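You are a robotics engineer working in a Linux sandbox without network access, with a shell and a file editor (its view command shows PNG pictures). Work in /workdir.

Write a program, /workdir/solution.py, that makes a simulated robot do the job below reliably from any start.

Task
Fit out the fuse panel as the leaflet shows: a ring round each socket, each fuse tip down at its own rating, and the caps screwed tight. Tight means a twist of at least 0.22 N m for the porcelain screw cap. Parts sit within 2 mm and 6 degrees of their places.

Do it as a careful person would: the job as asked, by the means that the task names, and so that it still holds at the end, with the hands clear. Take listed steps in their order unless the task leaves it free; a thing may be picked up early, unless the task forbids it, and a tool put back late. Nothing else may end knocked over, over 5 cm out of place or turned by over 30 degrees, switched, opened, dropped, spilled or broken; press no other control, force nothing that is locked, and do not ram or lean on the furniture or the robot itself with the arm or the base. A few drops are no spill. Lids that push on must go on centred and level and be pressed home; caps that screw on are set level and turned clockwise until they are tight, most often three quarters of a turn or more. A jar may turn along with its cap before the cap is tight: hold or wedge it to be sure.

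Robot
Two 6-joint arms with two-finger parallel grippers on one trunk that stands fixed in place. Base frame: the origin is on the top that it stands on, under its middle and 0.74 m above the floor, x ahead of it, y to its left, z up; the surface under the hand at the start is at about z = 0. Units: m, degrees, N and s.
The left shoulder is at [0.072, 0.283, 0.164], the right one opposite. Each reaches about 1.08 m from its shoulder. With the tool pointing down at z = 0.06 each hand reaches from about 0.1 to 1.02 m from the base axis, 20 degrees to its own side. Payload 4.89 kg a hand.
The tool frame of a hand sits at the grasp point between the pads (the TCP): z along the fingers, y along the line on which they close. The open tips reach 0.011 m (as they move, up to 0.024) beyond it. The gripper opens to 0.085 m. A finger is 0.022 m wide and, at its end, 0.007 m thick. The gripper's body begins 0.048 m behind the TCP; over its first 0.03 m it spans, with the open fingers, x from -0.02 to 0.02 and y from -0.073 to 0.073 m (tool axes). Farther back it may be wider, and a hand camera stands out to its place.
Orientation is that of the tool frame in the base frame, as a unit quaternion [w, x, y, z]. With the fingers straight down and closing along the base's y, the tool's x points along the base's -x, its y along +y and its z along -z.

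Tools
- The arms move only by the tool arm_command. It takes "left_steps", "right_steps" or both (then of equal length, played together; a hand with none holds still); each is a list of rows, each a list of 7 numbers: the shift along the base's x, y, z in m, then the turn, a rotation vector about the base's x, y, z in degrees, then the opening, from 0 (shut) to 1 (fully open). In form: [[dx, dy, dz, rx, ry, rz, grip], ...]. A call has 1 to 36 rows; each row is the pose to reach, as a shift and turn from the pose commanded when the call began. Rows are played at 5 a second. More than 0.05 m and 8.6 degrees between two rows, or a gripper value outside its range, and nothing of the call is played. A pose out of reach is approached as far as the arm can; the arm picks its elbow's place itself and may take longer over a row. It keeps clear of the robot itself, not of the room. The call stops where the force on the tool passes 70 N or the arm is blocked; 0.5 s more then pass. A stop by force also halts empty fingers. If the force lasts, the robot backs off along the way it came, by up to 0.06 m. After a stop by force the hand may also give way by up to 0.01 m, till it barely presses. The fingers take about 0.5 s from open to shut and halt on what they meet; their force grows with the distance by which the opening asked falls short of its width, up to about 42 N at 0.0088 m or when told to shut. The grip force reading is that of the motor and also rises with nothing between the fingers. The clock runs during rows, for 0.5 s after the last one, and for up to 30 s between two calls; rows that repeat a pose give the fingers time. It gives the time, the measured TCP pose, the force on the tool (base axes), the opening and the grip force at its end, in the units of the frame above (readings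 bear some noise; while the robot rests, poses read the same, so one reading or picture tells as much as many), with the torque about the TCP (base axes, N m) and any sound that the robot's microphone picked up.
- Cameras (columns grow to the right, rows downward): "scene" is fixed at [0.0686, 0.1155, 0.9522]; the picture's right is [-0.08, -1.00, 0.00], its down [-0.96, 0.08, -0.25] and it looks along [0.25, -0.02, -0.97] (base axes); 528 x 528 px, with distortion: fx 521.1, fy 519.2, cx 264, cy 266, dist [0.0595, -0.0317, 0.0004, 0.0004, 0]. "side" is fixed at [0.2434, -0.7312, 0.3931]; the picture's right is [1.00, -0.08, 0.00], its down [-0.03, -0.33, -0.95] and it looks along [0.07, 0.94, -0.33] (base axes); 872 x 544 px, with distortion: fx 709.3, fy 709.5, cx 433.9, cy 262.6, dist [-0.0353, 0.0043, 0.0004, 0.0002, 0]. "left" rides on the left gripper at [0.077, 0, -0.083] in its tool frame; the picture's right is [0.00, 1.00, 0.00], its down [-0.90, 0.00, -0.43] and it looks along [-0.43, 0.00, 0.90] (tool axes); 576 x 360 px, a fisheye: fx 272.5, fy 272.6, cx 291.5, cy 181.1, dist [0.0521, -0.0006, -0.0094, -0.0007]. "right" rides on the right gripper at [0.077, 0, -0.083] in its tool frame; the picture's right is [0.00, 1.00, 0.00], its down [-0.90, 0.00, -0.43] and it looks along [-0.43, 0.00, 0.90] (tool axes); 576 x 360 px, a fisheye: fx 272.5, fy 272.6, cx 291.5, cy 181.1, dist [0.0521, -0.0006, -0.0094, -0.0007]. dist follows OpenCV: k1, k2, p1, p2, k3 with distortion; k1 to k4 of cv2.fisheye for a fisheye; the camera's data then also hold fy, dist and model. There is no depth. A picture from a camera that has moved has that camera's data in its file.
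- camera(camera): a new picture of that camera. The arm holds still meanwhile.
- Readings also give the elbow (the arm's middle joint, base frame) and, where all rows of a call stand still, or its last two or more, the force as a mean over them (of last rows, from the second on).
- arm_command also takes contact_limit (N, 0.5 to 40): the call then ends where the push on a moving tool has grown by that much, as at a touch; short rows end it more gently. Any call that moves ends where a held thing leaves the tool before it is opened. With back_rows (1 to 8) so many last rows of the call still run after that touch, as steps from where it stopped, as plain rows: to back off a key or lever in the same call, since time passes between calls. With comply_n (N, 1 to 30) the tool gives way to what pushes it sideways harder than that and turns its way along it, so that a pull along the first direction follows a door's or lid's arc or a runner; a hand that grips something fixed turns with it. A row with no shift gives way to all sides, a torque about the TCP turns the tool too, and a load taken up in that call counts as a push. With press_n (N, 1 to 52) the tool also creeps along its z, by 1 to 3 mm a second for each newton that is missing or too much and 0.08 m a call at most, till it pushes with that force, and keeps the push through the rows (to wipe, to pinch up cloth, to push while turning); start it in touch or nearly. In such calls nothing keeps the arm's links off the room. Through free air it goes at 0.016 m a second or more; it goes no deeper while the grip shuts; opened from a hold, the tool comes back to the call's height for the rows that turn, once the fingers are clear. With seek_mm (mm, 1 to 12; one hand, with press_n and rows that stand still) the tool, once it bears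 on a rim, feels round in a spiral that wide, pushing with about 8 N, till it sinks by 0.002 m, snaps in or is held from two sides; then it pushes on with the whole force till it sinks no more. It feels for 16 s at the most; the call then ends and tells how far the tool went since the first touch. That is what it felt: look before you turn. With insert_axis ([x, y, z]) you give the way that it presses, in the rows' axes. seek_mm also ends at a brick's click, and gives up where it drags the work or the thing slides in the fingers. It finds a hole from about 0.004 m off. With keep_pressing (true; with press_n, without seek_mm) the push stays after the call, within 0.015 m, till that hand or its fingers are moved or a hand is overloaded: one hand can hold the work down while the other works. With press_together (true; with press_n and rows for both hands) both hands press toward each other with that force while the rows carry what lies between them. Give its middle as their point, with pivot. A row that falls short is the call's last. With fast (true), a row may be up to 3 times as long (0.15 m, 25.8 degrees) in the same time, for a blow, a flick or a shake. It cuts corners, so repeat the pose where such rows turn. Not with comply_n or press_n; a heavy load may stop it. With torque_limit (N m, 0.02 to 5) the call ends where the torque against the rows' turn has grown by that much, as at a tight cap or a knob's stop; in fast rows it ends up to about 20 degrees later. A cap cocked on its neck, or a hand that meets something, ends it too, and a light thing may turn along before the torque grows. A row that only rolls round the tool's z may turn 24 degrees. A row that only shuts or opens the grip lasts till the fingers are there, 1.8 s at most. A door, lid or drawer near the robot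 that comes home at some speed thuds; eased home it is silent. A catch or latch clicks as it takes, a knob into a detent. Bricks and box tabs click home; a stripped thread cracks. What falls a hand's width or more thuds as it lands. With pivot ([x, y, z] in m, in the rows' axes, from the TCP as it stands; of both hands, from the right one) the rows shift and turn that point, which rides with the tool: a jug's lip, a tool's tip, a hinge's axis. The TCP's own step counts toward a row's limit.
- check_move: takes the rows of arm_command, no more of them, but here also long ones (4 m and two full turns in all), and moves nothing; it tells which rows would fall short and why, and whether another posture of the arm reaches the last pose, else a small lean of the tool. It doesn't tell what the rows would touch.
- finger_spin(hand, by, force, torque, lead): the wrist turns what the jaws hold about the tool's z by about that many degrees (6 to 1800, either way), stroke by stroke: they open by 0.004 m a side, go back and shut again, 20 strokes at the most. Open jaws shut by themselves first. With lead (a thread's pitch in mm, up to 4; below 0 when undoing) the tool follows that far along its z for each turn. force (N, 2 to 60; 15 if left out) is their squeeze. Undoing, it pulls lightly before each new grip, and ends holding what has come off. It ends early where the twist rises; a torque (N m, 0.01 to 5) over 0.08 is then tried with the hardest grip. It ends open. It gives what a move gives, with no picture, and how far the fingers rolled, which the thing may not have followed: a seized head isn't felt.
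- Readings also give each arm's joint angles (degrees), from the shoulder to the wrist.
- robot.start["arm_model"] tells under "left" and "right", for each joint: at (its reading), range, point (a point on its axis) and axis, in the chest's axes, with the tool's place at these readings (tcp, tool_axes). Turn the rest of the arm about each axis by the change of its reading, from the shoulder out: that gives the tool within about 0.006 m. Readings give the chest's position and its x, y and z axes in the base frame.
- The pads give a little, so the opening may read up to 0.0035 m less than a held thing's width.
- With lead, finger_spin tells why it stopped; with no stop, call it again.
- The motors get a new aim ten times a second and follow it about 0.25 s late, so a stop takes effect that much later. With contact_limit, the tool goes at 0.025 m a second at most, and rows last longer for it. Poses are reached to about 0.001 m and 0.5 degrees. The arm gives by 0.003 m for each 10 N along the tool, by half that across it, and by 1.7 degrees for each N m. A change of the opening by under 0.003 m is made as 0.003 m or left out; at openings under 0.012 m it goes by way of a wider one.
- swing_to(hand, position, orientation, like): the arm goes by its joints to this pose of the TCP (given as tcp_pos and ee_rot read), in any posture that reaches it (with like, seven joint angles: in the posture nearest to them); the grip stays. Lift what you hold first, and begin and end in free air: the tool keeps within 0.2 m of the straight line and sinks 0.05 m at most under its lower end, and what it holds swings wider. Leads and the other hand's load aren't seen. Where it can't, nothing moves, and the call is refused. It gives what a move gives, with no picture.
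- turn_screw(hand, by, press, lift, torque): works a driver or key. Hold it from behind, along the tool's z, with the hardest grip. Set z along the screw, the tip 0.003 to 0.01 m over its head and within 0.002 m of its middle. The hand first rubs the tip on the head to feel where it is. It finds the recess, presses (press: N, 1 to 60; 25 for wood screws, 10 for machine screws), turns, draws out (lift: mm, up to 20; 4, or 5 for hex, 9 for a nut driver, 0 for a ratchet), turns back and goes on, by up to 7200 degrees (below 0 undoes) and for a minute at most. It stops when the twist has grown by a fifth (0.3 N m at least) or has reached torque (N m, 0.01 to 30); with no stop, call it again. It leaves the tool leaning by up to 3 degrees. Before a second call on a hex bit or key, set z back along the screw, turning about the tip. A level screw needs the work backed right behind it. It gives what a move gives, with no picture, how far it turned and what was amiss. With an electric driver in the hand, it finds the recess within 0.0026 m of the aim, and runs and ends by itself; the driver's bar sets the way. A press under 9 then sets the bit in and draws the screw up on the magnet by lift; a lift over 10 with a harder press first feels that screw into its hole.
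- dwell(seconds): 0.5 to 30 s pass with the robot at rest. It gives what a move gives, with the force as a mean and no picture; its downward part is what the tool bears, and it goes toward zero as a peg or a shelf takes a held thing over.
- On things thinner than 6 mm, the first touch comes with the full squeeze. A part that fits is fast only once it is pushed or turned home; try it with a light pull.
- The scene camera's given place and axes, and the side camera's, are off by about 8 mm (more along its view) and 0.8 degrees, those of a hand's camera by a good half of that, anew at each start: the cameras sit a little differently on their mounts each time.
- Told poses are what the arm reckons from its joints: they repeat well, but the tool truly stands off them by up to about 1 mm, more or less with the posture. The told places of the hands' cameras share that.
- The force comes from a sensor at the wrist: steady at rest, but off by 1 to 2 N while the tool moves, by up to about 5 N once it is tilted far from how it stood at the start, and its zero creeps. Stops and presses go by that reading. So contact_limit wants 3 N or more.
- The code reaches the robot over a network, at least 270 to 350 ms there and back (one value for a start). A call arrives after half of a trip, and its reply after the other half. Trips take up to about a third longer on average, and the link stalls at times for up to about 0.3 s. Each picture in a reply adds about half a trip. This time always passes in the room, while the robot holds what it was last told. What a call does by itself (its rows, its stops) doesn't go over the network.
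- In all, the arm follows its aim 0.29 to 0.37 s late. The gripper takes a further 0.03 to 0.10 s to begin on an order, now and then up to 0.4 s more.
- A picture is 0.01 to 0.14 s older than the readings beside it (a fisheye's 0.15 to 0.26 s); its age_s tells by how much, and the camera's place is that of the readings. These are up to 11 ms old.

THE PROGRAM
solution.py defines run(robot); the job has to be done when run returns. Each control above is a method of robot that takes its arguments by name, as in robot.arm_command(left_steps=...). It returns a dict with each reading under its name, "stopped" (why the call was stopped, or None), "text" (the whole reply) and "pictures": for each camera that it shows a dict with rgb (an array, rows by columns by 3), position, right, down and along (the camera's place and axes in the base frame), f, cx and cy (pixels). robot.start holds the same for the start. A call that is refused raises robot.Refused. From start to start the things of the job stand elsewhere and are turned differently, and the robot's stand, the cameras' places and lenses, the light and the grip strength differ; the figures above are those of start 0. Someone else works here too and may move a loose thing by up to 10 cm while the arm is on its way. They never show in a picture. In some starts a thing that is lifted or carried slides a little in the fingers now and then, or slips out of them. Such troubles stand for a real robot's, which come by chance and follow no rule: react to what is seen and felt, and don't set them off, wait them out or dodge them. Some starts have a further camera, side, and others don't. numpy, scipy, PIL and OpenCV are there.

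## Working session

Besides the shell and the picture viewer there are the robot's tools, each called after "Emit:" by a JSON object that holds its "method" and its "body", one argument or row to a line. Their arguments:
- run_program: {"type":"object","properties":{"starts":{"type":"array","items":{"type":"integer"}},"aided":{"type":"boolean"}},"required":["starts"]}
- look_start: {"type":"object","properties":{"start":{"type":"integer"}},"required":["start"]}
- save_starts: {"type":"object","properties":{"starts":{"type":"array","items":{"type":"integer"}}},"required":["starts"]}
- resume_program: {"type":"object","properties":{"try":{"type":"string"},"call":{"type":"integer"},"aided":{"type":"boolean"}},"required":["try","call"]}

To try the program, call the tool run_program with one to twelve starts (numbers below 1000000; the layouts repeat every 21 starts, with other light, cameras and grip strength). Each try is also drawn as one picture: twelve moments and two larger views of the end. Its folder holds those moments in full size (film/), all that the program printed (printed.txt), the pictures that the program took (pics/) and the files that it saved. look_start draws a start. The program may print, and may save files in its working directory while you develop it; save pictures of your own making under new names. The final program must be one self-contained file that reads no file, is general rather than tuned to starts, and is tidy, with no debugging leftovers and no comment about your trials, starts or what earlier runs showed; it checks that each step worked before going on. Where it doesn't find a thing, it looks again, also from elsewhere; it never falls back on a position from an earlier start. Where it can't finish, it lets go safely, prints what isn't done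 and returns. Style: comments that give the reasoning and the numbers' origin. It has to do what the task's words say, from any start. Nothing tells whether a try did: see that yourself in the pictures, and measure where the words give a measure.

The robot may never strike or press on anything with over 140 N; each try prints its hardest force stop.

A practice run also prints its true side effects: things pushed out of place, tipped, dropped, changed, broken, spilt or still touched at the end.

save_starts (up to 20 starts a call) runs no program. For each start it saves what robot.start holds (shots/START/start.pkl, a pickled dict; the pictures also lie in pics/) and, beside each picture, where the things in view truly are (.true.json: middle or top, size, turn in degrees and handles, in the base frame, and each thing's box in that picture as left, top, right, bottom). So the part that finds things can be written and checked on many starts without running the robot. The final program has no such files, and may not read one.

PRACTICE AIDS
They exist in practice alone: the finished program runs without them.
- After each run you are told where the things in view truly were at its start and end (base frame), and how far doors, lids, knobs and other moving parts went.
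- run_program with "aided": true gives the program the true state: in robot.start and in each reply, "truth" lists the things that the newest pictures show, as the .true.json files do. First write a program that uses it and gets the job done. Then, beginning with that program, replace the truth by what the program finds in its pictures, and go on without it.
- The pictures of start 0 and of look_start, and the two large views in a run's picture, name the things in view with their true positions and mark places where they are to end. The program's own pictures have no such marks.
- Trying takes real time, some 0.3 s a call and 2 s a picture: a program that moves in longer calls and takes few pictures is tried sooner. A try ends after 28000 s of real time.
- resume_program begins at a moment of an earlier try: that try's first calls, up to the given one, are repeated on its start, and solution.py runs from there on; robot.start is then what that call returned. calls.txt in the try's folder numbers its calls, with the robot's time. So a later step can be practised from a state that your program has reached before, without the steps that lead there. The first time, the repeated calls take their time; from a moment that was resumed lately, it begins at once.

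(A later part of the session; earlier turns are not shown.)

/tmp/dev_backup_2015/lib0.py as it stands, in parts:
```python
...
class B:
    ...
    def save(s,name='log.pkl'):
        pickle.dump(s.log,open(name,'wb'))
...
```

View /workdir/runs/027_start5002/film.png

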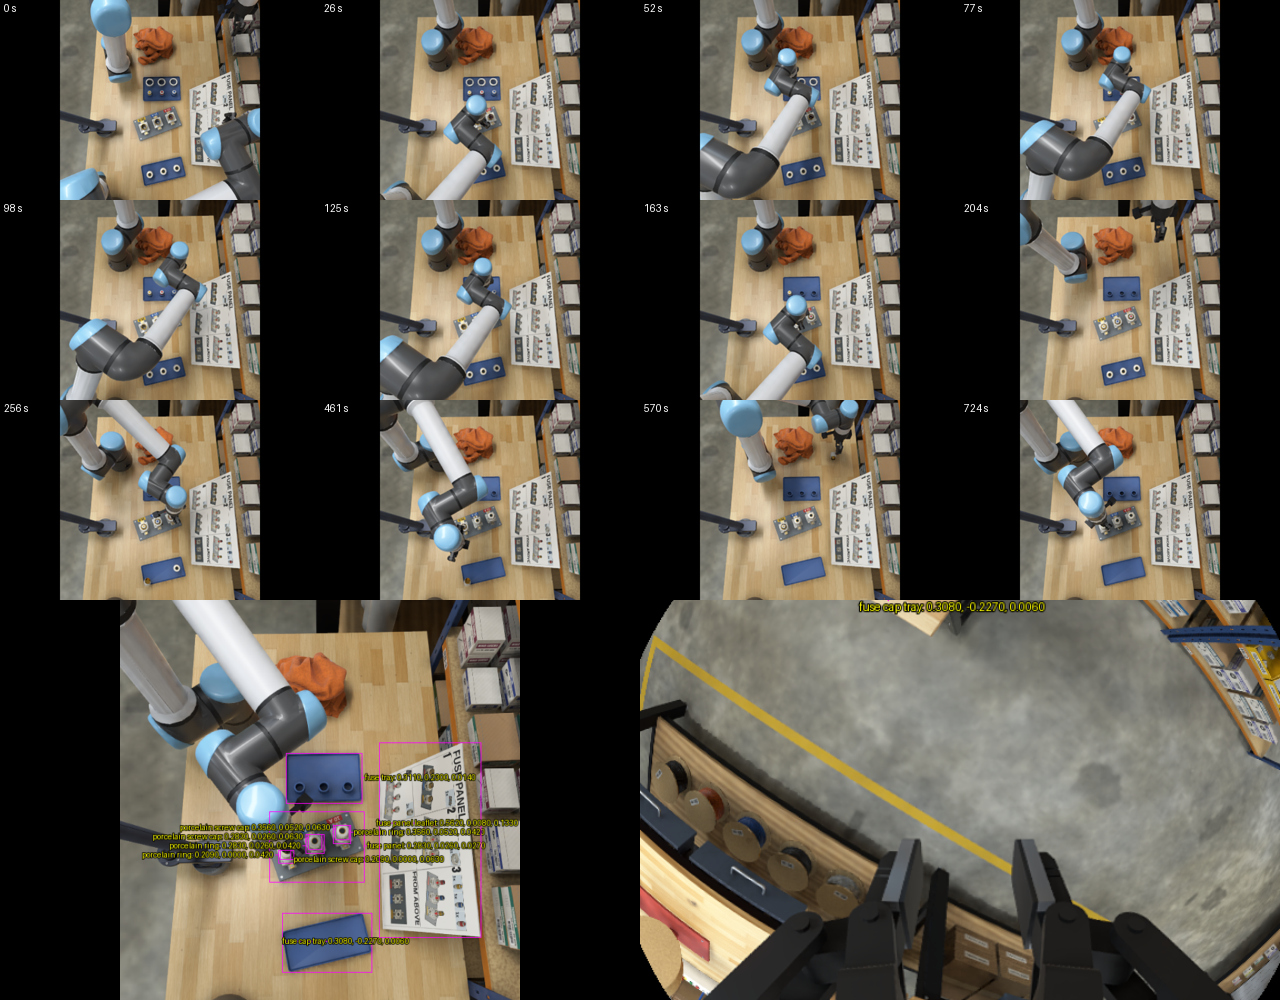

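Emit:
{"method": "run_program", "body": {
  "starts": [73500,147001,220502,294003,367505,441006,514507,588008,661509,735010,808516,882020]
}}

```text
start 73500: the program ran to its end; ended at 637 s after 248 calls; force stops 0; side effects: none; picture: runs/028_start73500/film.png
truly, at the start (base frame, m): fuse panel middle [0.285, -0.012, 0.027], turned 132.0 degrees; porcelain ring middle [0.145, 0.229, 0.01], turned 35.0 degrees; ten amp fuse middle [0.311, 0.194, 0.029], turned -90.0 degrees; porcelain ring middle [0.311, 0.266, 0.014], turned -90.0 degrees; twenty amp fuse middle [0.381, 0.194, 0.029], turned -90.0 degrees; porcelain ring middle [0.381, 0.266, 0.014], turned -90.0 degrees; twenty-five amp fuse middle [0.241, 0.194, 0.029], turned -90.0 degrees; porcelain screw cap middle [0.236, -0.218, 0.025], turned 85.0 degrees; porcelain screw cap middle [0.306, -0.223, 0.025], turned 85.0 degrees; porcelain screw cap middle [0.376, -0.229, 0.025], turned 85.0 degrees; box of crimp lugs middle [0.738, 0.417, 0.16], turned -91.0 degrees; box of wood screws middle [0.733, 0.544, 0.23], turned -91.0 degrees; box of wood screws middle [0.733, 0.545, 0.17], turned -90.0 degrees; box of terminals middle [0.748, -0.169, 0.215], turned -90.0 degrees; box of terminals middle [0.748, 0.265, 0.165], turned -89.0 degrees; box of crimp lugs middle [0.738, -0.015, 0.2], turned -91.0 degrees
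truly, at the end (base frame, m): fuse panel middle [0.284, -0.012, 0.027], turned 132.0 degrees; porcelain ring middle [0.336, -0.069, 0.042], turned -33.0 degrees; ten amp fuse middle [0.336, -0.069, 0.041], turned -123.0 degrees; porcelain ring middle [0.284, -0.012, 0.042], turned -107.0 degrees; twenty amp fuse middle [0.284, -0.012, 0.041], turned -124.0 degrees; porcelain ring middle [0.232, 0.046, 0.042], turned -115.0 degrees; twenty-five amp fuse middle [0.231, 0.046, 0.041], turned -123.0 degrees; porcelain screw cap middle [0.336, -0.069, 0.063], turned 44.0 degrees; porcelain screw cap middle [0.284, -0.012, 0.063], turned 25.0 degrees; porcelain screw cap middle [0.231, 0.046, 0.063], turned 45.0 degrees; fuse tray middle [0.311, 0.23, 0.014], turned -90.0 degrees; fuse panel leaflet middle [0.557, -0.009, 0.133], turned -92.0 degrees; fuse cap tray middle [0.306, -0.223, 0.006], turned -95.0 degrees
All three sockets have their ring, their fuse and a tight cap.

start 147001: the program ran to its end; ended at 546 s after 206 calls; force stops 0; side effects: none; picture: runs/028_start147001/film.png
truly, at the start (base frame, m): fuse panel middle [0.267, 0.0, 0.027], turned 32.0 degrees; porcelain ring middle [0.145, 0.273, 0.01], turned 24.0 degrees; ten amp fuse middle [0.311, 0.194, 0.029], turned -90.0 degrees; porcelain ring middle [0.311, 0.266, 0.014], turned -90.0 degrees; twenty amp fuse middle [0.381, 0.194, 0.029], turned -90.0 degrees; porcelain ring middle [0.381, 0.266, 0.014], turned -90.0 degrees; twenty-five amp fuse middle [0.241, 0.194, 0.029], turned -90.0 degrees; porcelain screw cap middle [0.237, -0.215, 0.025], turned 88.0 degrees; porcelain screw cap middle [0.307, -0.218, 0.025], turned 88.0 degrees; porcelain screw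 cap middle [0.377, -0.221, 0.025], turned 88.0 degrees; box of terminals middle [0.748, -0.169, 0.215], turned -90.0 degrees; box of crimp lugs middle [0.738, -0.015, 0.2], turned -91.0 degrees; box of terminals middle [0.748, -0.167, 0.165], turned -91.0 degrees; box of crimp lugs middle [0.738, -0.016, 0.16], turned -90.0 degrees; fuse panel leaflet middle [0.558, 0.003, 0.133], turned -88.0 degrees; box of terminals middle [0.748, 0.265, 0.165], turned -89.0 degrees
truly, at the end (base frame, m): fuse panel middle [0.266, 0.002, 0.027], turned 31.0 degrees; porcelain ring middle [0.2, -0.039, 0.042], turned -76.0 degrees; ten amp fuse middle [0.2, -0.039, 0.041], turned -74.0 degrees; porcelain ring middle [0.266, 0.002, 0.042], turned -84.0 degrees; twenty amp fuse middle [0.266, 0.002, 0.041], turned -73.0 degrees; porcelain ring middle [0.333, 0.042, 0.042], turned -89.0 degrees; twenty-five amp fuse middle [0.333, 0.042, 0.041], turned -73.0 degrees; porcelain screw cap middle [0.2, -0.039, 0.063], turned -77.0 degrees; porcelain screw cap middle [0.266, 0.002, 0.063], turned 123.0 degrees; porcelain screw cap middle [0.333, 0.042, 0.063], turned 127.0 degrees; fuse panel leaflet middle [0.558, 0.003, 0.133], turned -88.0 degrees; fuse tray middle [0.311, 0.23, 0.014], turned -90.0 degrees; fuse cap tray middle [0.307, -0.218, 0.006], turned -92.0 degrees; box of crimp lugs middle [0.738, -0.015, 0.2], turned -91.0 degrees; box of wood screws middle [0.733, 0.126, 0.17], turned -91.0 degrees; box of crimp lugs middle [0.738, -0.016, 0.16], turned -90.0 degrees
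All three sockets have their ring, their fuse and a tight cap.

start 220502: the program ran to its end; ended at 588 s after 211 calls; force stops 0; side effects: none; picture: runs/028_start220502/film.png
truly, at the start (base frame, m): fuse panel middle [0.293, -0.026, 0.027], turned -108.0 degrees; porcelain ring middle [0.148, 0.255, 0.01], turned -37.0 degrees; ten amp fuse middle [0.311, 0.194, 0.029], turned -90.0 degrees; porcelain ring middle [0.311, 0.266, 0.014], turned -90.0 degrees; twenty amp fuse middle [0.381, 0.194, 0.029], turned -90.0 degrees; porcelain ring middle [0.381, 0.266, 0.014], turned -90.0 degrees; twenty-five amp fuse middle [0.241, 0.194, 0.029], turned -90.0 degrees; porcelain screw cap middle [0.241, -0.23, 0.025], turned 90.0 degrees; porcelain screw cap middle [0.311, -0.23, 0.025], turned 90.0 degrees; porcelain screw cap middle [0.381, -0.23, 0.025], turned 90.0 degrees; box of crimp lugs middle [0.738, -0.015, 0.2], turned -91.0 degrees; box of terminals middle [0.748, -0.169, 0.215], turned -90.0 degrees; fuse panel leaflet middle [0.553, -0.035, 0.133], turned -88.0 degrees; box of crimp lugs middle [0.738, -0.016, 0.16], turned -90.0 degrees; box of terminals middle [0.748, -0.167, 0.165], turned -91.0 degrees; box of terminals middle [0.748, 0.265, 0.165], turned -89.0 degrees
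truly, at the end (base frame, m): fuse panel middle [0.291, -0.025, 0.027], turned -108.0 degrees; porcelain ring middle [0.315, 0.05, 0.042], turned -85.0 degrees; ten amp fuse middle [0.315, 0.049, 0.041], turned -33.0 degrees; porcelain ring middle [0.291, -0.025, 0.042], turned -48.0 degrees; twenty amp fuse middle [0.291, -0.025, 0.041], turned -32.0 degrees; porcelain ring middle [0.267, -0.098, 0.042], turned -48.0 degrees; twenty-five amp fuse middle [0.267, -0.099, 0.041], turned -31.0 degrees; porcelain screw cap middle [0.315, 0.049, 0.063], turned -10.0 degrees; porcelain screw cap middle [0.291, -0.025, 0.063], turned -11.0 degrees; porcelain screw cap middle [0.267, -0.099, 0.063], turned -10.0 degrees; fuse cap tray middle [0.311, -0.23, 0.006], turned -90.0 degrees; fuse panel leaflet middle [0.553, -0.035, 0.133], turned -88.0 degrees; fuse tray middle [0.311, 0.23, 0.014], turned -90.0 degrees
All three sockets have their ring, their fuse and a tight cap.

start 294003: the program ran to its end; ended at 567 s after 207 calls; force stops 0; side effects: none; picture: runs/028_start294003/film.png
truly, at the start (base frame, m): fuse panel middle [0.284, 0.045, 0.027], turned 176.0 degrees; porcelain ring middle [0.185, 0.329, 0.01], turned 17.0 degrees; ten amp fuse middle [0.311, 0.194, 0.029], turned -90.0 degrees; porcelain ring middle [0.311, 0.266, 0.014], turned -90.0 degrees; twenty amp fuse middle [0.381, 0.194, 0.029], turned -90.0 degrees; porcelain ring middle [0.381, 0.266, 0.014], turned -90.0 degrees; twenty-five amp fuse middle [0.241, 0.194, 0.029], turned -90.0 degrees; porcelain screw cap middle [0.245, -0.181, 0.025], turned 83.0 degrees; porcelain screw cap middle [0.315, -0.189, 0.025], turned 83.0 degrees; porcelain screw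 cap middle [0.384, -0.197, 0.025], turned 83.0 degrees; box of wood screws middle [0.733, 0.544, 0.23], turned -91.0 degrees; box of wood screws middle [0.733, 0.545, 0.17], turned -90.0 degrees; box of crimp lugs middle [0.738, -0.015, 0.2], turned -91.0 degrees; box of crimp lugs middle [0.738, 0.417, 0.16], turned -91.0 degrees; box of wood screws middle [0.817, 0.546, 0.23], turned -90.0 degrees; box of crimp lugs middle [0.738, -0.016, 0.16], turned -90.0 degrees
truly, at the end (base frame, m): fuse panel middle [0.282, 0.047, 0.027], turned 176.0 degrees; porcelain ring middle [0.36, 0.042, 0.042], turned -138.0 degrees; ten amp fuse middle [0.36, 0.042, 0.041], turned -95.0 degrees; porcelain ring middle [0.283, 0.047, 0.042], turned -65.0 degrees; twenty amp fuse middle [0.282, 0.047, 0.041], turned -95.0 degrees; porcelain ring middle [0.205, 0.053, 0.042], turned -65.0 degrees; twenty-five amp fuse middle [0.205, 0.053, 0.041], turned -95.0 degrees; porcelain screw cap middle [0.36, 0.042, 0.063], turned -85.0 degrees; porcelain screw cap middle [0.282, 0.047, 0.063], turned 79.0 degrees; porcelain screw cap middle [0.205, 0.053, 0.063], turned 84.0 degrees; fuse tray middle [0.311, 0.23, 0.014], turned -90.0 degrees; fuse cap tray middle [0.315, -0.189, 0.006], turned -97.0 degrees; fuse panel leaflet middle [0.552, 0.008, 0.133], turned -93.0 degrees
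All three sockets have their ring, their fuse and a tight cap.

start 367505: the program ran to its end; ended at 743 s after 306 calls; force stops 0; side effects: none; picture: runs/028_start367505/film.png
truly, at the start (base frame, m): fuse panel middle [0.272, -0.028, 0.027], turned -149.0 degrees; porcelain ring middle [0.172, 0.265, 0.01], turned 15.0 degrees; ten amp fuse middle [0.311, 0.194, 0.029], turned -90.0 degrees; porcelain ring middle [0.311, 0.266, 0.014], turned -90.0 degrees; twenty amp fuse middle [0.381, 0.194, 0.029], turned -90.0 degrees; porcelain ring middle [0.381, 0.266, 0.014], turned -90.0 degrees; twenty-five amp fuse middle [0.241, 0.194, 0.029], turned -90.0 degrees; porcelain screw cap middle [0.229, -0.239, 0.025], turned 94.0 degrees; porcelain screw cap middle [0.299, -0.234, 0.025], turned 94.0 degrees; porcelain screw cap middle [0.369, -0.23, 0.025], turned 94.0 degrees; box of terminals middle [0.748, -0.169, 0.215], turned -90.0 degrees; box of crimp lugs middle [0.738, -0.015, 0.2], turned -91.0 degrees; fuse panel leaflet middle [0.563, -0.033, 0.133], turned -90.0 degrees; box of crimp lugs middle [0.738, -0.016, 0.16], turned -90.0 degrees; box of terminals middle [0.748, -0.167, 0.165], turned -91.0 degrees; box of terminals middle [0.748, 0.265, 0.165], turned -89.0 degrees
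truly, at the end (base frame, m): fuse panel middle [0.271, -0.027, 0.027], turned -150.0 degrees; porcelain ring middle [0.339, 0.012, 0.042], turned -85.0 degrees; ten amp fuse middle [0.338, 0.012, 0.041], turned -75.0 degrees; porcelain ring middle [0.271, -0.027, 0.042], turned -90.0 degrees; twenty amp fuse middle [0.271, -0.027, 0.041], turned -75.0 degrees; porcelain ring middle [0.204, -0.067, 0.042], turned -90.0 degrees; twenty-five amp fuse middle [0.204, -0.067, 0.041], turned -74.0 degrees; porcelain screw cap middle [0.338, 0.012, 0.063], turned 78.0 degrees; porcelain screw cap middle [0.203, -0.067, 0.063], turned 3.0 degrees; porcelain screw cap middle [0.271, -0.027, 0.063], turned -61.0 degrees; fuse cap tray middle [0.299, -0.235, 0.006], turned -86.0 degrees; fuse panel leaflet middle [0.563, -0.033, 0.133], turned -90.0 degrees; fuse tray middle [0.311, 0.23, 0.014], turned -90.0 degrees
The cap has fallen over and is stood up again.
All three sockets have their ring, their fuse and a tight cap.

start 441006: the program ran to its end; ended at 549 s after 219 calls; force stops 0; side effects: none; picture: runs/028_start441006/film.png
truly, at the start (base frame, m): fuse panel middle [0.28, -0.02, 0.027], turned 35.0 degrees; porcelain ring middle [0.152, 0.24, 0.01], turned -82.0 degrees; ten amp fuse middle [0.311, 0.194, 0.029], turned -90.0 degrees; porcelain ring middle [0.311, 0.266, 0.014], turned -90.0 degrees; twenty amp fuse middle [0.381, 0.194, 0.029], turned -90.0 degrees; porcelain ring middle [0.381, 0.266, 0.014], turned -90.0 degrees; twenty-five amp fuse middle [0.241, 0.194, 0.029], turned -90.0 degrees; porcelain screw cap middle [0.228, -0.246, 0.025], turned 98.0 degrees; porcelain screw cap middle [0.297, -0.236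, 0.025], turned 98.0 degrees; porcelain screw cap middle [0.366, -0.227, 0.025], turned 98.0 degrees; fuse panel leaflet middle [0.557, -0.014, 0.133], turned -92.0 degrees; box of terminals middle [0.748, -0.169, 0.215], turned -90.0 degrees; box of terminals middle [0.748, -0.167, 0.165], turned -91.0 degrees; box of crimp lugs middle [0.738, -0.015, 0.2], turned -91.0 degrees; box of crimp lugs middle [0.738, -0.016, 0.16], turned -90.0 degrees; box of terminals middle [0.748, 0.265, 0.165], turned -89.0 degrees
truly, at the end (base frame, m): fuse panel middle [0.278, -0.018, 0.027], turned 35.0 degrees; porcelain ring middle [0.342, 0.026, 0.042], turned -60.0 degrees; ten amp fuse middle [0.215, -0.063, 0.041], turned -70.0 degrees; porcelain ring middle [0.216, -0.062, 0.042], turned -85.0 degrees; twenty amp fuse middle [0.279, -0.018, 0.041], turned -70.0 degrees; porcelain ring middle [0.279, -0.017, 0.042], turned -91.0 degrees; twenty-five amp fuse middle [0.342, 0.027, 0.041], turned -69.0 degrees; porcelain screw cap middle [0.215, -0.063, 0.063], turned 139.0 degrees; porcelain screw cap middle [0.278, -0.018, 0.063], turned 139.0 degrees; porcelain screw cap middle [0.342, 0.027, 0.063], turned 139.0 degrees; fuse panel leaflet middle [0.557, -0.014, 0.133], turned -92.0 degrees; fuse tray middle [0.311, 0.23, 0.014], turned -90.0 degrees; fuse cap tray middle [0.297, -0.236, 0.006], turned -82.0 degrees; box of crimp lugs middle [0.738, -0.015, 0.2], turned -91.0 degrees; box of crimp lugs middle [0.738, -0.016, 0.16], turned -90.0 degrees; box of wood screws middle [0.733, 0.126, 0.17], turned -91.0 degrees
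Socket 1: the right arm was stopped: stopped in row 4 (right hand): the held thing left the tool; the commanded pose is now the measured one.
All three sockets have their ring, their fuse and a tight cap.

start 514507: the program ran to its end; ended at 570 s after 208 calls; force stops 0; side effects: none; picture: runs/028_start514507/film.png
truly, at the start (base frame, m): fuse panel middle [0.292, 0.041, 0.027], turned -14.0 degrees; porcelain ring middle [0.145, 0.26, 0.01], turned 93.0 degrees; ten amp fuse middle [0.311, 0.194, 0.029], turned -90.0 degrees; porcelain ring middle [0.311, 0.266, 0.014], turned -90.0 degrees; twenty amp fuse middle [0.381, 0.194, 0.029], turned -90.0 degrees; porcelain ring middle [0.381, 0.266, 0.014], turned -90.0 degrees; twenty-five amp fuse middle [0.241, 0.194, 0.029], turned -90.0 degrees; porcelain screw cap middle [0.228, -0.206, 0.025], turned 98.0 degrees; porcelain screw cap middle [0.297, -0.197, 0.025], turned 98.0 degrees; porcelain screw cap middle [0.367, -0.188, 0.025], turned 98.0 degrees; box of terminals middle [0.748, -0.169, 0.215], turned -90.0 degrees; box of crimp lugs middle [0.738, -0.015, 0.2], turned -91.0 degrees; box of crimp lugs middle [0.738, -0.016, 0.16], turned -90.0 degrees; box of terminals middle [0.748, -0.167, 0.165], turned -91.0 degrees; fuse panel leaflet middle [0.549, 0.041, 0.133], turned -88.0 degrees; box of wood screws middle [0.733, 0.544, 0.23], turned -91.0 degrees
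truly, at the end (base frame, m): fuse panel middle [0.291, 0.042, 0.027], turned -14.0 degrees; porcelain ring middle [0.215, 0.062, 0.042], turned 138.0 degrees; ten amp fuse middle [0.216, 0.062, 0.041], turned -90.0 degrees; porcelain ring middle [0.292, 0.042, 0.042], turned -135.0 degrees; twenty amp fuse middle [0.291, 0.042, 0.041], turned -89.0 degrees; porcelain ring middle [0.367, 0.023, 0.042], turned -70.0 degrees; twenty-five amp fuse middle [0.367, 0.023, 0.041], turned -88.0 degrees; porcelain screw cap middle [0.216, 0.062, 0.063], turned 91.0 degrees; porcelain screw cap middle [0.291, 0.042, 0.063], turned 55.0 degrees; porcelain screw cap middle [0.367, 0.023, 0.063], turned 91.0 degrees; fuse panel leaflet middle [0.549, 0.041, 0.133], turned -88.0 degrees; fuse tray middle [0.311, 0.23, 0.014], turned -90.0 degrees; fuse cap tray middle [0.297, -0.197, 0.006], turned -82.0 degrees; box of crimp lugs middle [0.738, -0.015, 0.2], turned -91.0 degrees; box of crimp lugs middle [0.738, -0.016, 0.16], turned -90.0 degrees; box of wood screws middle [0.733, 0.126, 0.17], turned -91.0 degrees
All three sockets have their ring, their fuse and a tight cap.

start 588008: the program ran to its end; ended at 550 s after 217 calls; force stops 0; side effects: none; picture: runs/028_start588008/film.png
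truly, at the start (base frame, m): fuse panel middle [0.209, -0.006, 0.027], turned 23.0 degrees; porcelain ring middle [0.253, 0.345, 0.01], turned -179.0 degrees; ten amp fuse middle [0.311, 0.194, 0.029], turned -90.0 degrees; porcelain ring middle [0.311, 0.266, 0.014], turned -90.0 degrees; twenty amp fuse middle [0.381, 0.194, 0.029], turned -90.0 degrees; porcelain ring middle [0.381, 0.266, 0.014], turned -90.0 degrees; twenty-five amp fuse middle [0.241, 0.194, 0.029], turned -90.0 degrees; porcelain screw cap middle [0.236, -0.208, 0.025], turned 87.0 degrees; porcelain screw cap middle [0.306, -0.212, 0.025], turned 87.0 degrees; porcelain screw cap middle [0.376, -0.216, 0.025], turned 87.0 degrees; fuse panel leaflet middle [0.554, -0.108, 0.133], turned -88.0 degrees; box of terminals middle [0.748, -0.169, 0.215], turned -90.0 degrees; box of crimp lugs middle [0.738, 0.417, 0.16], turned -91.0 degrees; box of terminals middle [0.748, -0.167, 0.165], turned -91.0 degrees; box of terminals middle [0.748, 0.265, 0.165], turned -89.0 degrees; box of crimp lugs middle [0.738, -0.015, 0.2], turned -91.0 degrees
truly, at the end (base frame, m): fuse panel middle [0.208, -0.005, 0.027], turned 23.0 degrees; porcelain ring middle [0.136, -0.034, 0.042], turned -176.0 degrees; ten amp fuse middle [0.136, -0.034, 0.041], turned -82.0 degrees; porcelain ring middle [0.209, -0.004, 0.042], turned -98.0 degrees; twenty amp fuse middle [0.207, -0.005, 0.041], turned -82.0 degrees; porcelain ring middle [0.28, 0.026, 0.042], turned -98.0 degrees; twenty-five amp fuse middle [0.28, 0.025, 0.041], turned -82.0 degrees; porcelain screw cap middle [0.136, -0.035, 0.063], turned 117.0 degrees; porcelain screw cap middle [0.208, -0.005, 0.063], turned 117.0 degrees; porcelain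 screw cap middle [0.28, 0.025, 0.063], turned 118.0 degrees; fuse tray middle [0.311, 0.23, 0.014], turned -90.0 degrees; fuse cap tray middle [0.306, -0.212, 0.006], turned -93.0 degrees; fuse panel leaflet middle [0.554, -0.108, 0.133], turned -88.0 degrees
All three sockets have their ring, their fuse and a tight cap.

start 661509: the program ran to its end; ended at 556 s after 225 calls; force stops 0; side effects: none; picture: runs/028_start661509/film.png
truly, at the start (base frame, m): fuse panel middle [0.267, -0.06, 0.027], turned 13.0 degrees; porcelain ring middle [0.257, 0.343, 0.01], turned -108.0 degrees; ten amp fuse middle [0.311, 0.194, 0.029], turned -90.0 degrees; porcelain ring middle [0.311, 0.266, 0.014], turned -90.0 degrees; twenty amp fuse middle [0.381, 0.194, 0.029], turned -90.0 degrees; porcelain ring middle [0.381, 0.266, 0.014], turned -90.0 degrees; twenty-five amp fuse middle [0.241, 0.194, 0.029], turned -90.0 degrees; porcelain screw cap middle [0.235, -0.245, 0.025], turned 93.0 degrees; porcelain screw cap middle [0.305, -0.241, 0.025], turned 93.0 degrees; porcelain screw cap middle [0.375, -0.238, 0.025], turned 93.0 degrees; box of terminals middle [0.748, -0.169, 0.215], turned -90.0 degrees; box of terminals middle [0.748, -0.167, 0.165], turned -91.0 degrees; box of crimp lugs middle [0.738, -0.015, 0.2], turned -91.0 degrees; box of crimp lugs middle [0.738, -0.016, 0.16], turned -90.0 degrees; fuse panel leaflet middle [0.548, 0.005, 0.133], turned -94.0 degrees; box of terminals middle [0.748, 0.265, 0.165], turned -89.0 degrees
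truly, at the end (base frame, m): fuse panel middle [0.266, -0.058, 0.027], turned 13.0 degrees; porcelain ring middle [0.191, -0.075, 0.042], turned -115.0 degrees; ten amp fuse middle [0.19, -0.075, 0.041], turned -93.0 degrees; porcelain ring middle [0.266, -0.058, 0.042], turned -32.0 degrees; twenty amp fuse middle [0.266, -0.058, 0.041], turned -95.0 degrees; porcelain ring middle [0.343, -0.04, 0.042], turned -107.0 degrees; twenty-five amp fuse middle [0.342, -0.041, 0.041], turned -94.0 degrees; porcelain screw cap middle [0.19, -0.075, 0.063], turned 113.0 degrees; porcelain screw cap middle [0.266, -0.058, 0.063], turned 109.0 degrees; porcelain screw cap middle [0.342, -0.04, 0.063], turned 115.0 degrees; fuse panel leaflet middle [0.548, 0.005, 0.133], turned -94.0 degrees; fuse cap tray middle [0.305, -0.241, 0.006], turned -87.0 degrees; fuse tray middle [0.311, 0.23, 0.014], turned -90.0 degrees; box of crimp lugs middle [0.738, -0.015, 0.2], turned -91.0 degrees; box of crimp lugs middle [0.738, -0.016, 0.16], turned -90.0 degrees; box of terminals middle [0.748, -0.169, 0.215], turned -90.0 degrees
All three sockets have their ring, their fuse and a tight cap.

start 735010: the program ran to its end; ended at 565 s after 210 calls; force stops 0; side effects: none; picture: runs/028_start735010/film.png
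truly, at the start (base frame, m): fuse panel middle [0.294, -0.026, 0.027], turned 142.0 degrees; porcelain ring middle [0.153, 0.325, 0.01], turned -73.0 degrees; ten amp fuse middle [0.311, 0.194, 0.029], turned -90.0 degrees; porcelain ring middle [0.311, 0.266, 0.014], turned -90.0 degrees; twenty amp fuse middle [0.381, 0.194, 0.029], turned -90.0 degrees; porcelain ring middle [0.381, 0.266, 0.014], turned -90.0 degrees; twenty-five amp fuse middle [0.241, 0.194, 0.029], turned -90.0 degrees; porcelain screw cap middle [0.233, -0.232, 0.025], turned 95.0 degrees; porcelain screw cap middle [0.303, -0.226, 0.025], turned 95.0 degrees; porcelain screw cap middle [0.373, -0.22, 0.025], turned 95.0 degrees; box of wood screws middle [0.733, 0.544, 0.23], turned -91.0 degrees; box of terminals middle [0.748, -0.169, 0.215], turned -90.0 degrees; box of crimp lugs middle [0.738, 0.417, 0.16], turned -91.0 degrees; fuse panel leaflet middle [0.555, -0.02, 0.133], turned -91.0 degrees; box of terminals middle [0.748, -0.167, 0.165], turned -91.0 degrees; box of wood screws middle [0.733, 0.545, 0.17], turned -90.0 degrees
truly, at the end (base frame, m): fuse panel middle [0.293, -0.024, 0.027], turned 142.0 degrees; porcelain ring middle [0.354, -0.072, 0.042], turned -60.0 degrees; ten amp fuse middle [0.355, -0.072, 0.041], turned -114.0 degrees; porcelain ring middle [0.293, -0.024, 0.042], turned -157.0 degrees; twenty amp fuse middle [0.293, -0.024, 0.041], turned -113.0 degrees; porcelain ring middle [0.232, 0.023, 0.042], turned -98.0 degrees; twenty-five amp fuse middle [0.231, 0.024, 0.041], turned -113.0 degrees; porcelain screw cap middle [0.355, -0.072, 0.063], turned -47.0 degrees; porcelain screw cap middle [0.293, -0.024, 0.063], turned 65.0 degrees; porcelain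 screw cap middle [0.231, 0.023, 0.063], turned 32.0 degrees; fuse tray middle [0.311, 0.23, 0.014], turned -90.0 degrees; fuse cap tray middle [0.303, -0.226, 0.006], turned -85.0 degrees; fuse panel leaflet middle [0.555, -0.02, 0.133], turned -91.0 degrees
All three sockets have their ring, their fuse and a tight cap.

start 808516: the program ran to its end; ended at 567 s after 209 calls; force stops 0; side effects: none; picture: runs/028_start808516/film.png
truly, at the start (base frame, m): fuse panel middle [0.28, 0.042, 0.027], turned -168.0 degrees; porcelain ring middle [0.226, 0.33, 0.01], turned 92.0 degrees; ten amp fuse middle [0.311, 0.194, 0.029], turned -90.0 degrees; porcelain ring middle [0.311, 0.266, 0.014], turned -90.0 degrees; twenty amp fuse middle [0.381, 0.194, 0.029], turned -90.0 degrees; porcelain ring middle [0.381, 0.266, 0.014], turned -90.0 degrees; twenty-five amp fuse middle [0.241, 0.194, 0.029], turned -90.0 degrees; porcelain screw cap middle [0.226, -0.174, 0.025], turned 91.0 degrees; porcelain screw cap middle [0.296, -0.172, 0.025], turned 91.0 degrees; porcelain screw cap middle [0.366, -0.17, 0.025], turned 91.0 degrees; box of crimp lugs middle [0.738, -0.015, 0.2], turned -91.0 degrees; box of terminals middle [0.748, -0.169, 0.215], turned -90.0 degrees; box of crimp lugs middle [0.738, 0.417, 0.16], turned -91.0 degrees; fuse panel leaflet middle [0.563, -0.046, 0.133], turned -92.0 degrees; box of wood screws middle [0.733, 0.544, 0.23], turned -91.0 degrees; box of crimp lugs middle [0.738, -0.016, 0.16], turned -90.0 degrees
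truly, at the end (base frame, m): fuse panel middle [0.279, 0.044, 0.027], turned -167.0 degrees; porcelain ring middle [0.356, 0.061, 0.042], turned -56.0 degrees; ten amp fuse middle [0.355, 0.061, 0.041], turned -93.0 degrees; porcelain ring middle [0.279, 0.044, 0.042], turned -108.0 degrees; twenty amp fuse middle [0.279, 0.044, 0.041], turned -94.0 degrees; porcelain ring middle [0.204, 0.027, 0.042], turned -108.0 degrees; twenty-five amp fuse middle [0.203, 0.027, 0.041], turned -92.0 degrees; porcelain screw cap middle [0.355, 0.061, 0.063], turned 112.0 degrees; porcelain screw cap middle [0.279, 0.044, 0.063], turned 68.0 degrees; porcelain screw cap middle [0.203, 0.027, 0.063], turned -109.0 degrees; fuse cap tray middle [0.296, -0.172, 0.006], turned -89.0 degrees; fuse tray middle [0.311, 0.23, 0.014], turned -90.0 degrees; fuse panel leaflet middle [0.563, -0.046, 0.133], turned -92.0 degrees
All three sockets have their ring, their fuse and a tight cap.

start 882020: the program ran to its end; ended at 570 s after 209 calls; force stops 0; side effects: none; picture: runs/028_start882020/film.png
truly, at the start (base frame, m): fuse panel middle [0.278, -0.024, 0.027], turned 42.0 degrees; porcelain ring middle [0.147, 0.319, 0.01], turned 108.0 degrees; ten amp fuse middle [0.311, 0.194, 0.029], turned -90.0 degrees; porcelain ring middle [0.311, 0.266, 0.014], turned -90.0 degrees; twenty amp fuse middle [0.381, 0.194, 0.029], turned -90.0 degrees; porcelain ring middle [0.381, 0.266, 0.014], turned -90.0 degrees; twenty-five amp fuse middle [0.241, 0.194, 0.029], turned -90.0 degrees; porcelain screw cap middle [0.227, -0.246, 0.025], turned 89.0 degrees; porcelain screw cap middle [0.297, -0.248, 0.025], turned 89.0 degrees; porcelain screw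 cap middle [0.367, -0.249, 0.025], turned 89.0 degrees; fuse panel leaflet middle [0.557, -0.032, 0.133], turned -91.0 degrees; box of terminals middle [0.748, 0.265, 0.165], turned -89.0 degrees; box of terminals middle [0.748, -0.169, 0.215], turned -90.0 degrees; box of crimp lugs middle [0.738, 0.417, 0.16], turned -91.0 degrees; box of crimp lugs middle [0.738, -0.015, 0.2], turned -91.0 degrees; box of terminals middle [0.748, -0.167, 0.165], turned -91.0 degrees
truly, at the end (base frame, m): fuse panel middle [0.277, -0.023, 0.027], turned 42.0 degrees; porcelain ring middle [0.219, -0.075, 0.042], turned 21.0 degrees; ten amp fuse middle [0.219, -0.075, 0.041], turned -62.0 degrees; porcelain ring middle [0.278, -0.024, 0.042], turned -78.0 degrees; twenty amp fuse middle [0.278, -0.023, 0.041], turned -62.0 degrees; porcelain ring middle [0.336, 0.029, 0.042], turned -78.0 degrees; twenty-five amp fuse middle [0.335, 0.029, 0.041], turned -62.0 degrees; porcelain screw cap middle [0.219, -0.075, 0.063], turned 79.0 degrees; porcelain screw cap middle [0.277, -0.023, 0.063], turned 134.0 degrees; porcelain screw cap middle [0.335, 0.029, 0.063], turned -97.0 degrees; fuse panel leaflet middle [0.557, -0.032, 0.133], turned -91.0 degrees; fuse tray middle [0.311, 0.23, 0.014], turned -90.0 degrees; fuse cap tray middle [0.297, -0.248, 0.006], turned -91.0 degrees; box of crimp lugs middle [0.738, -0.015, 0.2], turned -91.0 degrees; box of crimp lugs middle [0.738, -0.016, 0.16], turned -90.0 degrees; box of wood screws middle [0.733, 0.126, 0.17], turned -91.0 degrees
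All three sockets have their ring, their fuse and a tight cap.
```

```bash
cd /workdir && d=runs/028_start367505; grep -vE "check_move" $d/calls.txt | awk '{printf "%s:%s:%s ", $1,$2,substr($4,1,3)}' | fold -w 4000 | cut -c1700-4000; echo; ls $d/pics/*left.png | xargs -n1 basename | tr '\n' ' '
```

```text
5:245.5:arm 156:313.0:fin 157:334.6:fin 158:336.0:arm 159:338.0:arm 160:339.5:arm 161:340.9:arm 162:342.5:arm 163:342.8:cam 165:346.4:arm 166:346.8:cam 168:349.6:arm 169:349.9:cam 170:351.7:arm 171:352.1:cam 172:354.9:arm 173:355.2:cam 174:357.4:arm 175:359.2:arm 177:362.1:arm 178:362.5:cam 179:364.1:arm 180:366.0:arm 181:431.6:fin 182:457.3:fin 183:458.7:arm 184:460.7:arm 185:462.3:arm 186:463.8:arm 187:465.2:arm 188:466.8:arm 189:467.2:cam 191:473.0:arm 192:473.4:cam 194:476.7:arm 195:477.1:cam 197:480.9:arm 198:481.3:cam 200:485.3:arm 201:485.7:cam 203:490.0:arm 204:490.4:cam 206:495.0:arm 207:495.3:cam 209:498.9:arm 210:499.3:cam 212:504.4:arm 213:504.8:cam 215:508.2:arm 216:508.6:cam 218:514.6:arm 219:515.0:cam 221:518.3:arm 222:518.7:cam 225:522.6:arm 226:523.0:cam 228:533.0:arm 229:533.4:cam 231:537.3:arm 232:537.6:cam 234:541.7:arm 235:542.1:cam 237:548.6:arm 238:549.0:cam 241:555.7:arm 242:558.3:arm 243:560.3:arm 244:562.3:arm 246:568.6:arm 247:570.7:arm 248:572.0:arm 249:573.9:dwe 250:575.3:arm 251:577.1:arm 252:578.5:arm 254:584.4:arm 255:584.8:cam 257:588.7:arm 258:589.1:cam 260:593.0:arm 261:593.4:cam 263:601.0:arm 264:603.8:arm 265:605.8:arm 266:607.8:arm 268:612.7:arm 269:614.7:arm 270:616.1:arm 271:618.0:dwe 272:619.3:arm 273:621.1:arm 274:623.5:arm 276:626.2:arm 277:626.6:cam 279:630.6:arm 280:631.0:cam 282:635.0:arm 283:635.4:cam 285:639.8:arm 286:640.2:cam 287:642.0:arm 288:642.3:cam 289:645.1:arm 290:645.5:cam 291:647.7:arm 292:649.5:arm 294:654.0:arm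 295:654.4:cam 296:656.0:arm 297:658.0:arm 298:731.2:fin 299:732.6:arm 300:734.6:arm 301:736.2:arm 302:737.5:arm 303:739.1:arm 304:739.5:cam 305:741.3:arm 306:743.1:arm 

000_left.png 159_left.png 162_left.png 165_left.png 169_left.png 173_left.png 175_left.png 177_left.png 183_left.png 196_left.png 199_left.png 202_left.png 204_left.png 207_left.png 212_left.png 225_left.png 228_left.png 231_left.png 234_left.png 238_left.png 241_left.png 244_left.png 247_left.png 250_left.png 254_left.png 257_left.png 260_left.png 264_left.png 267_left.png 271_left.png 274_left.png 277_left.png 295_left.png 298_left.png 301_left.png 318_left.png 321_left.png 325_left.png 328_left.png 330_left.png 332_left.png 337_left.png 347_left.png 
```

```bash
cd /workdir && python - <<'E'
from PIL import Image, ImageDraw
d='runs/028_start367505/pics/'
N=[169,173,175,177,183,196,199,202,204]
im=Image.new('RGB',(3*432,3*270))
for k,n in enumerate(N):
    t=Image.open(d+f'{n}_left.png').convert('RGB').resize((432,270)); ImageDraw.Draw(t).text((4,4),str(n),fill=(255,255,0)); im.paste(t,(k%3*432,k//3*270))
im.save('view/m.png')
E
```

```text
(no output)
```

View /workdir/view/m.png

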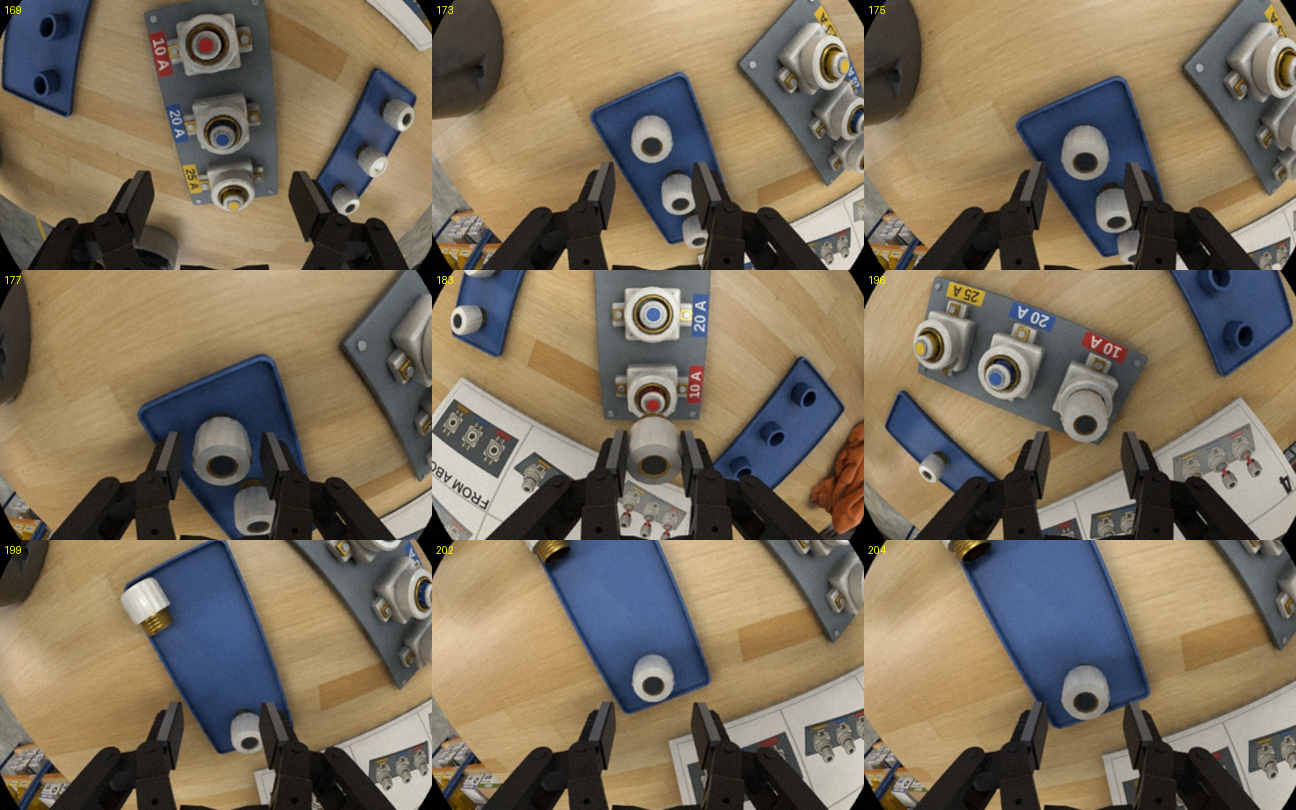

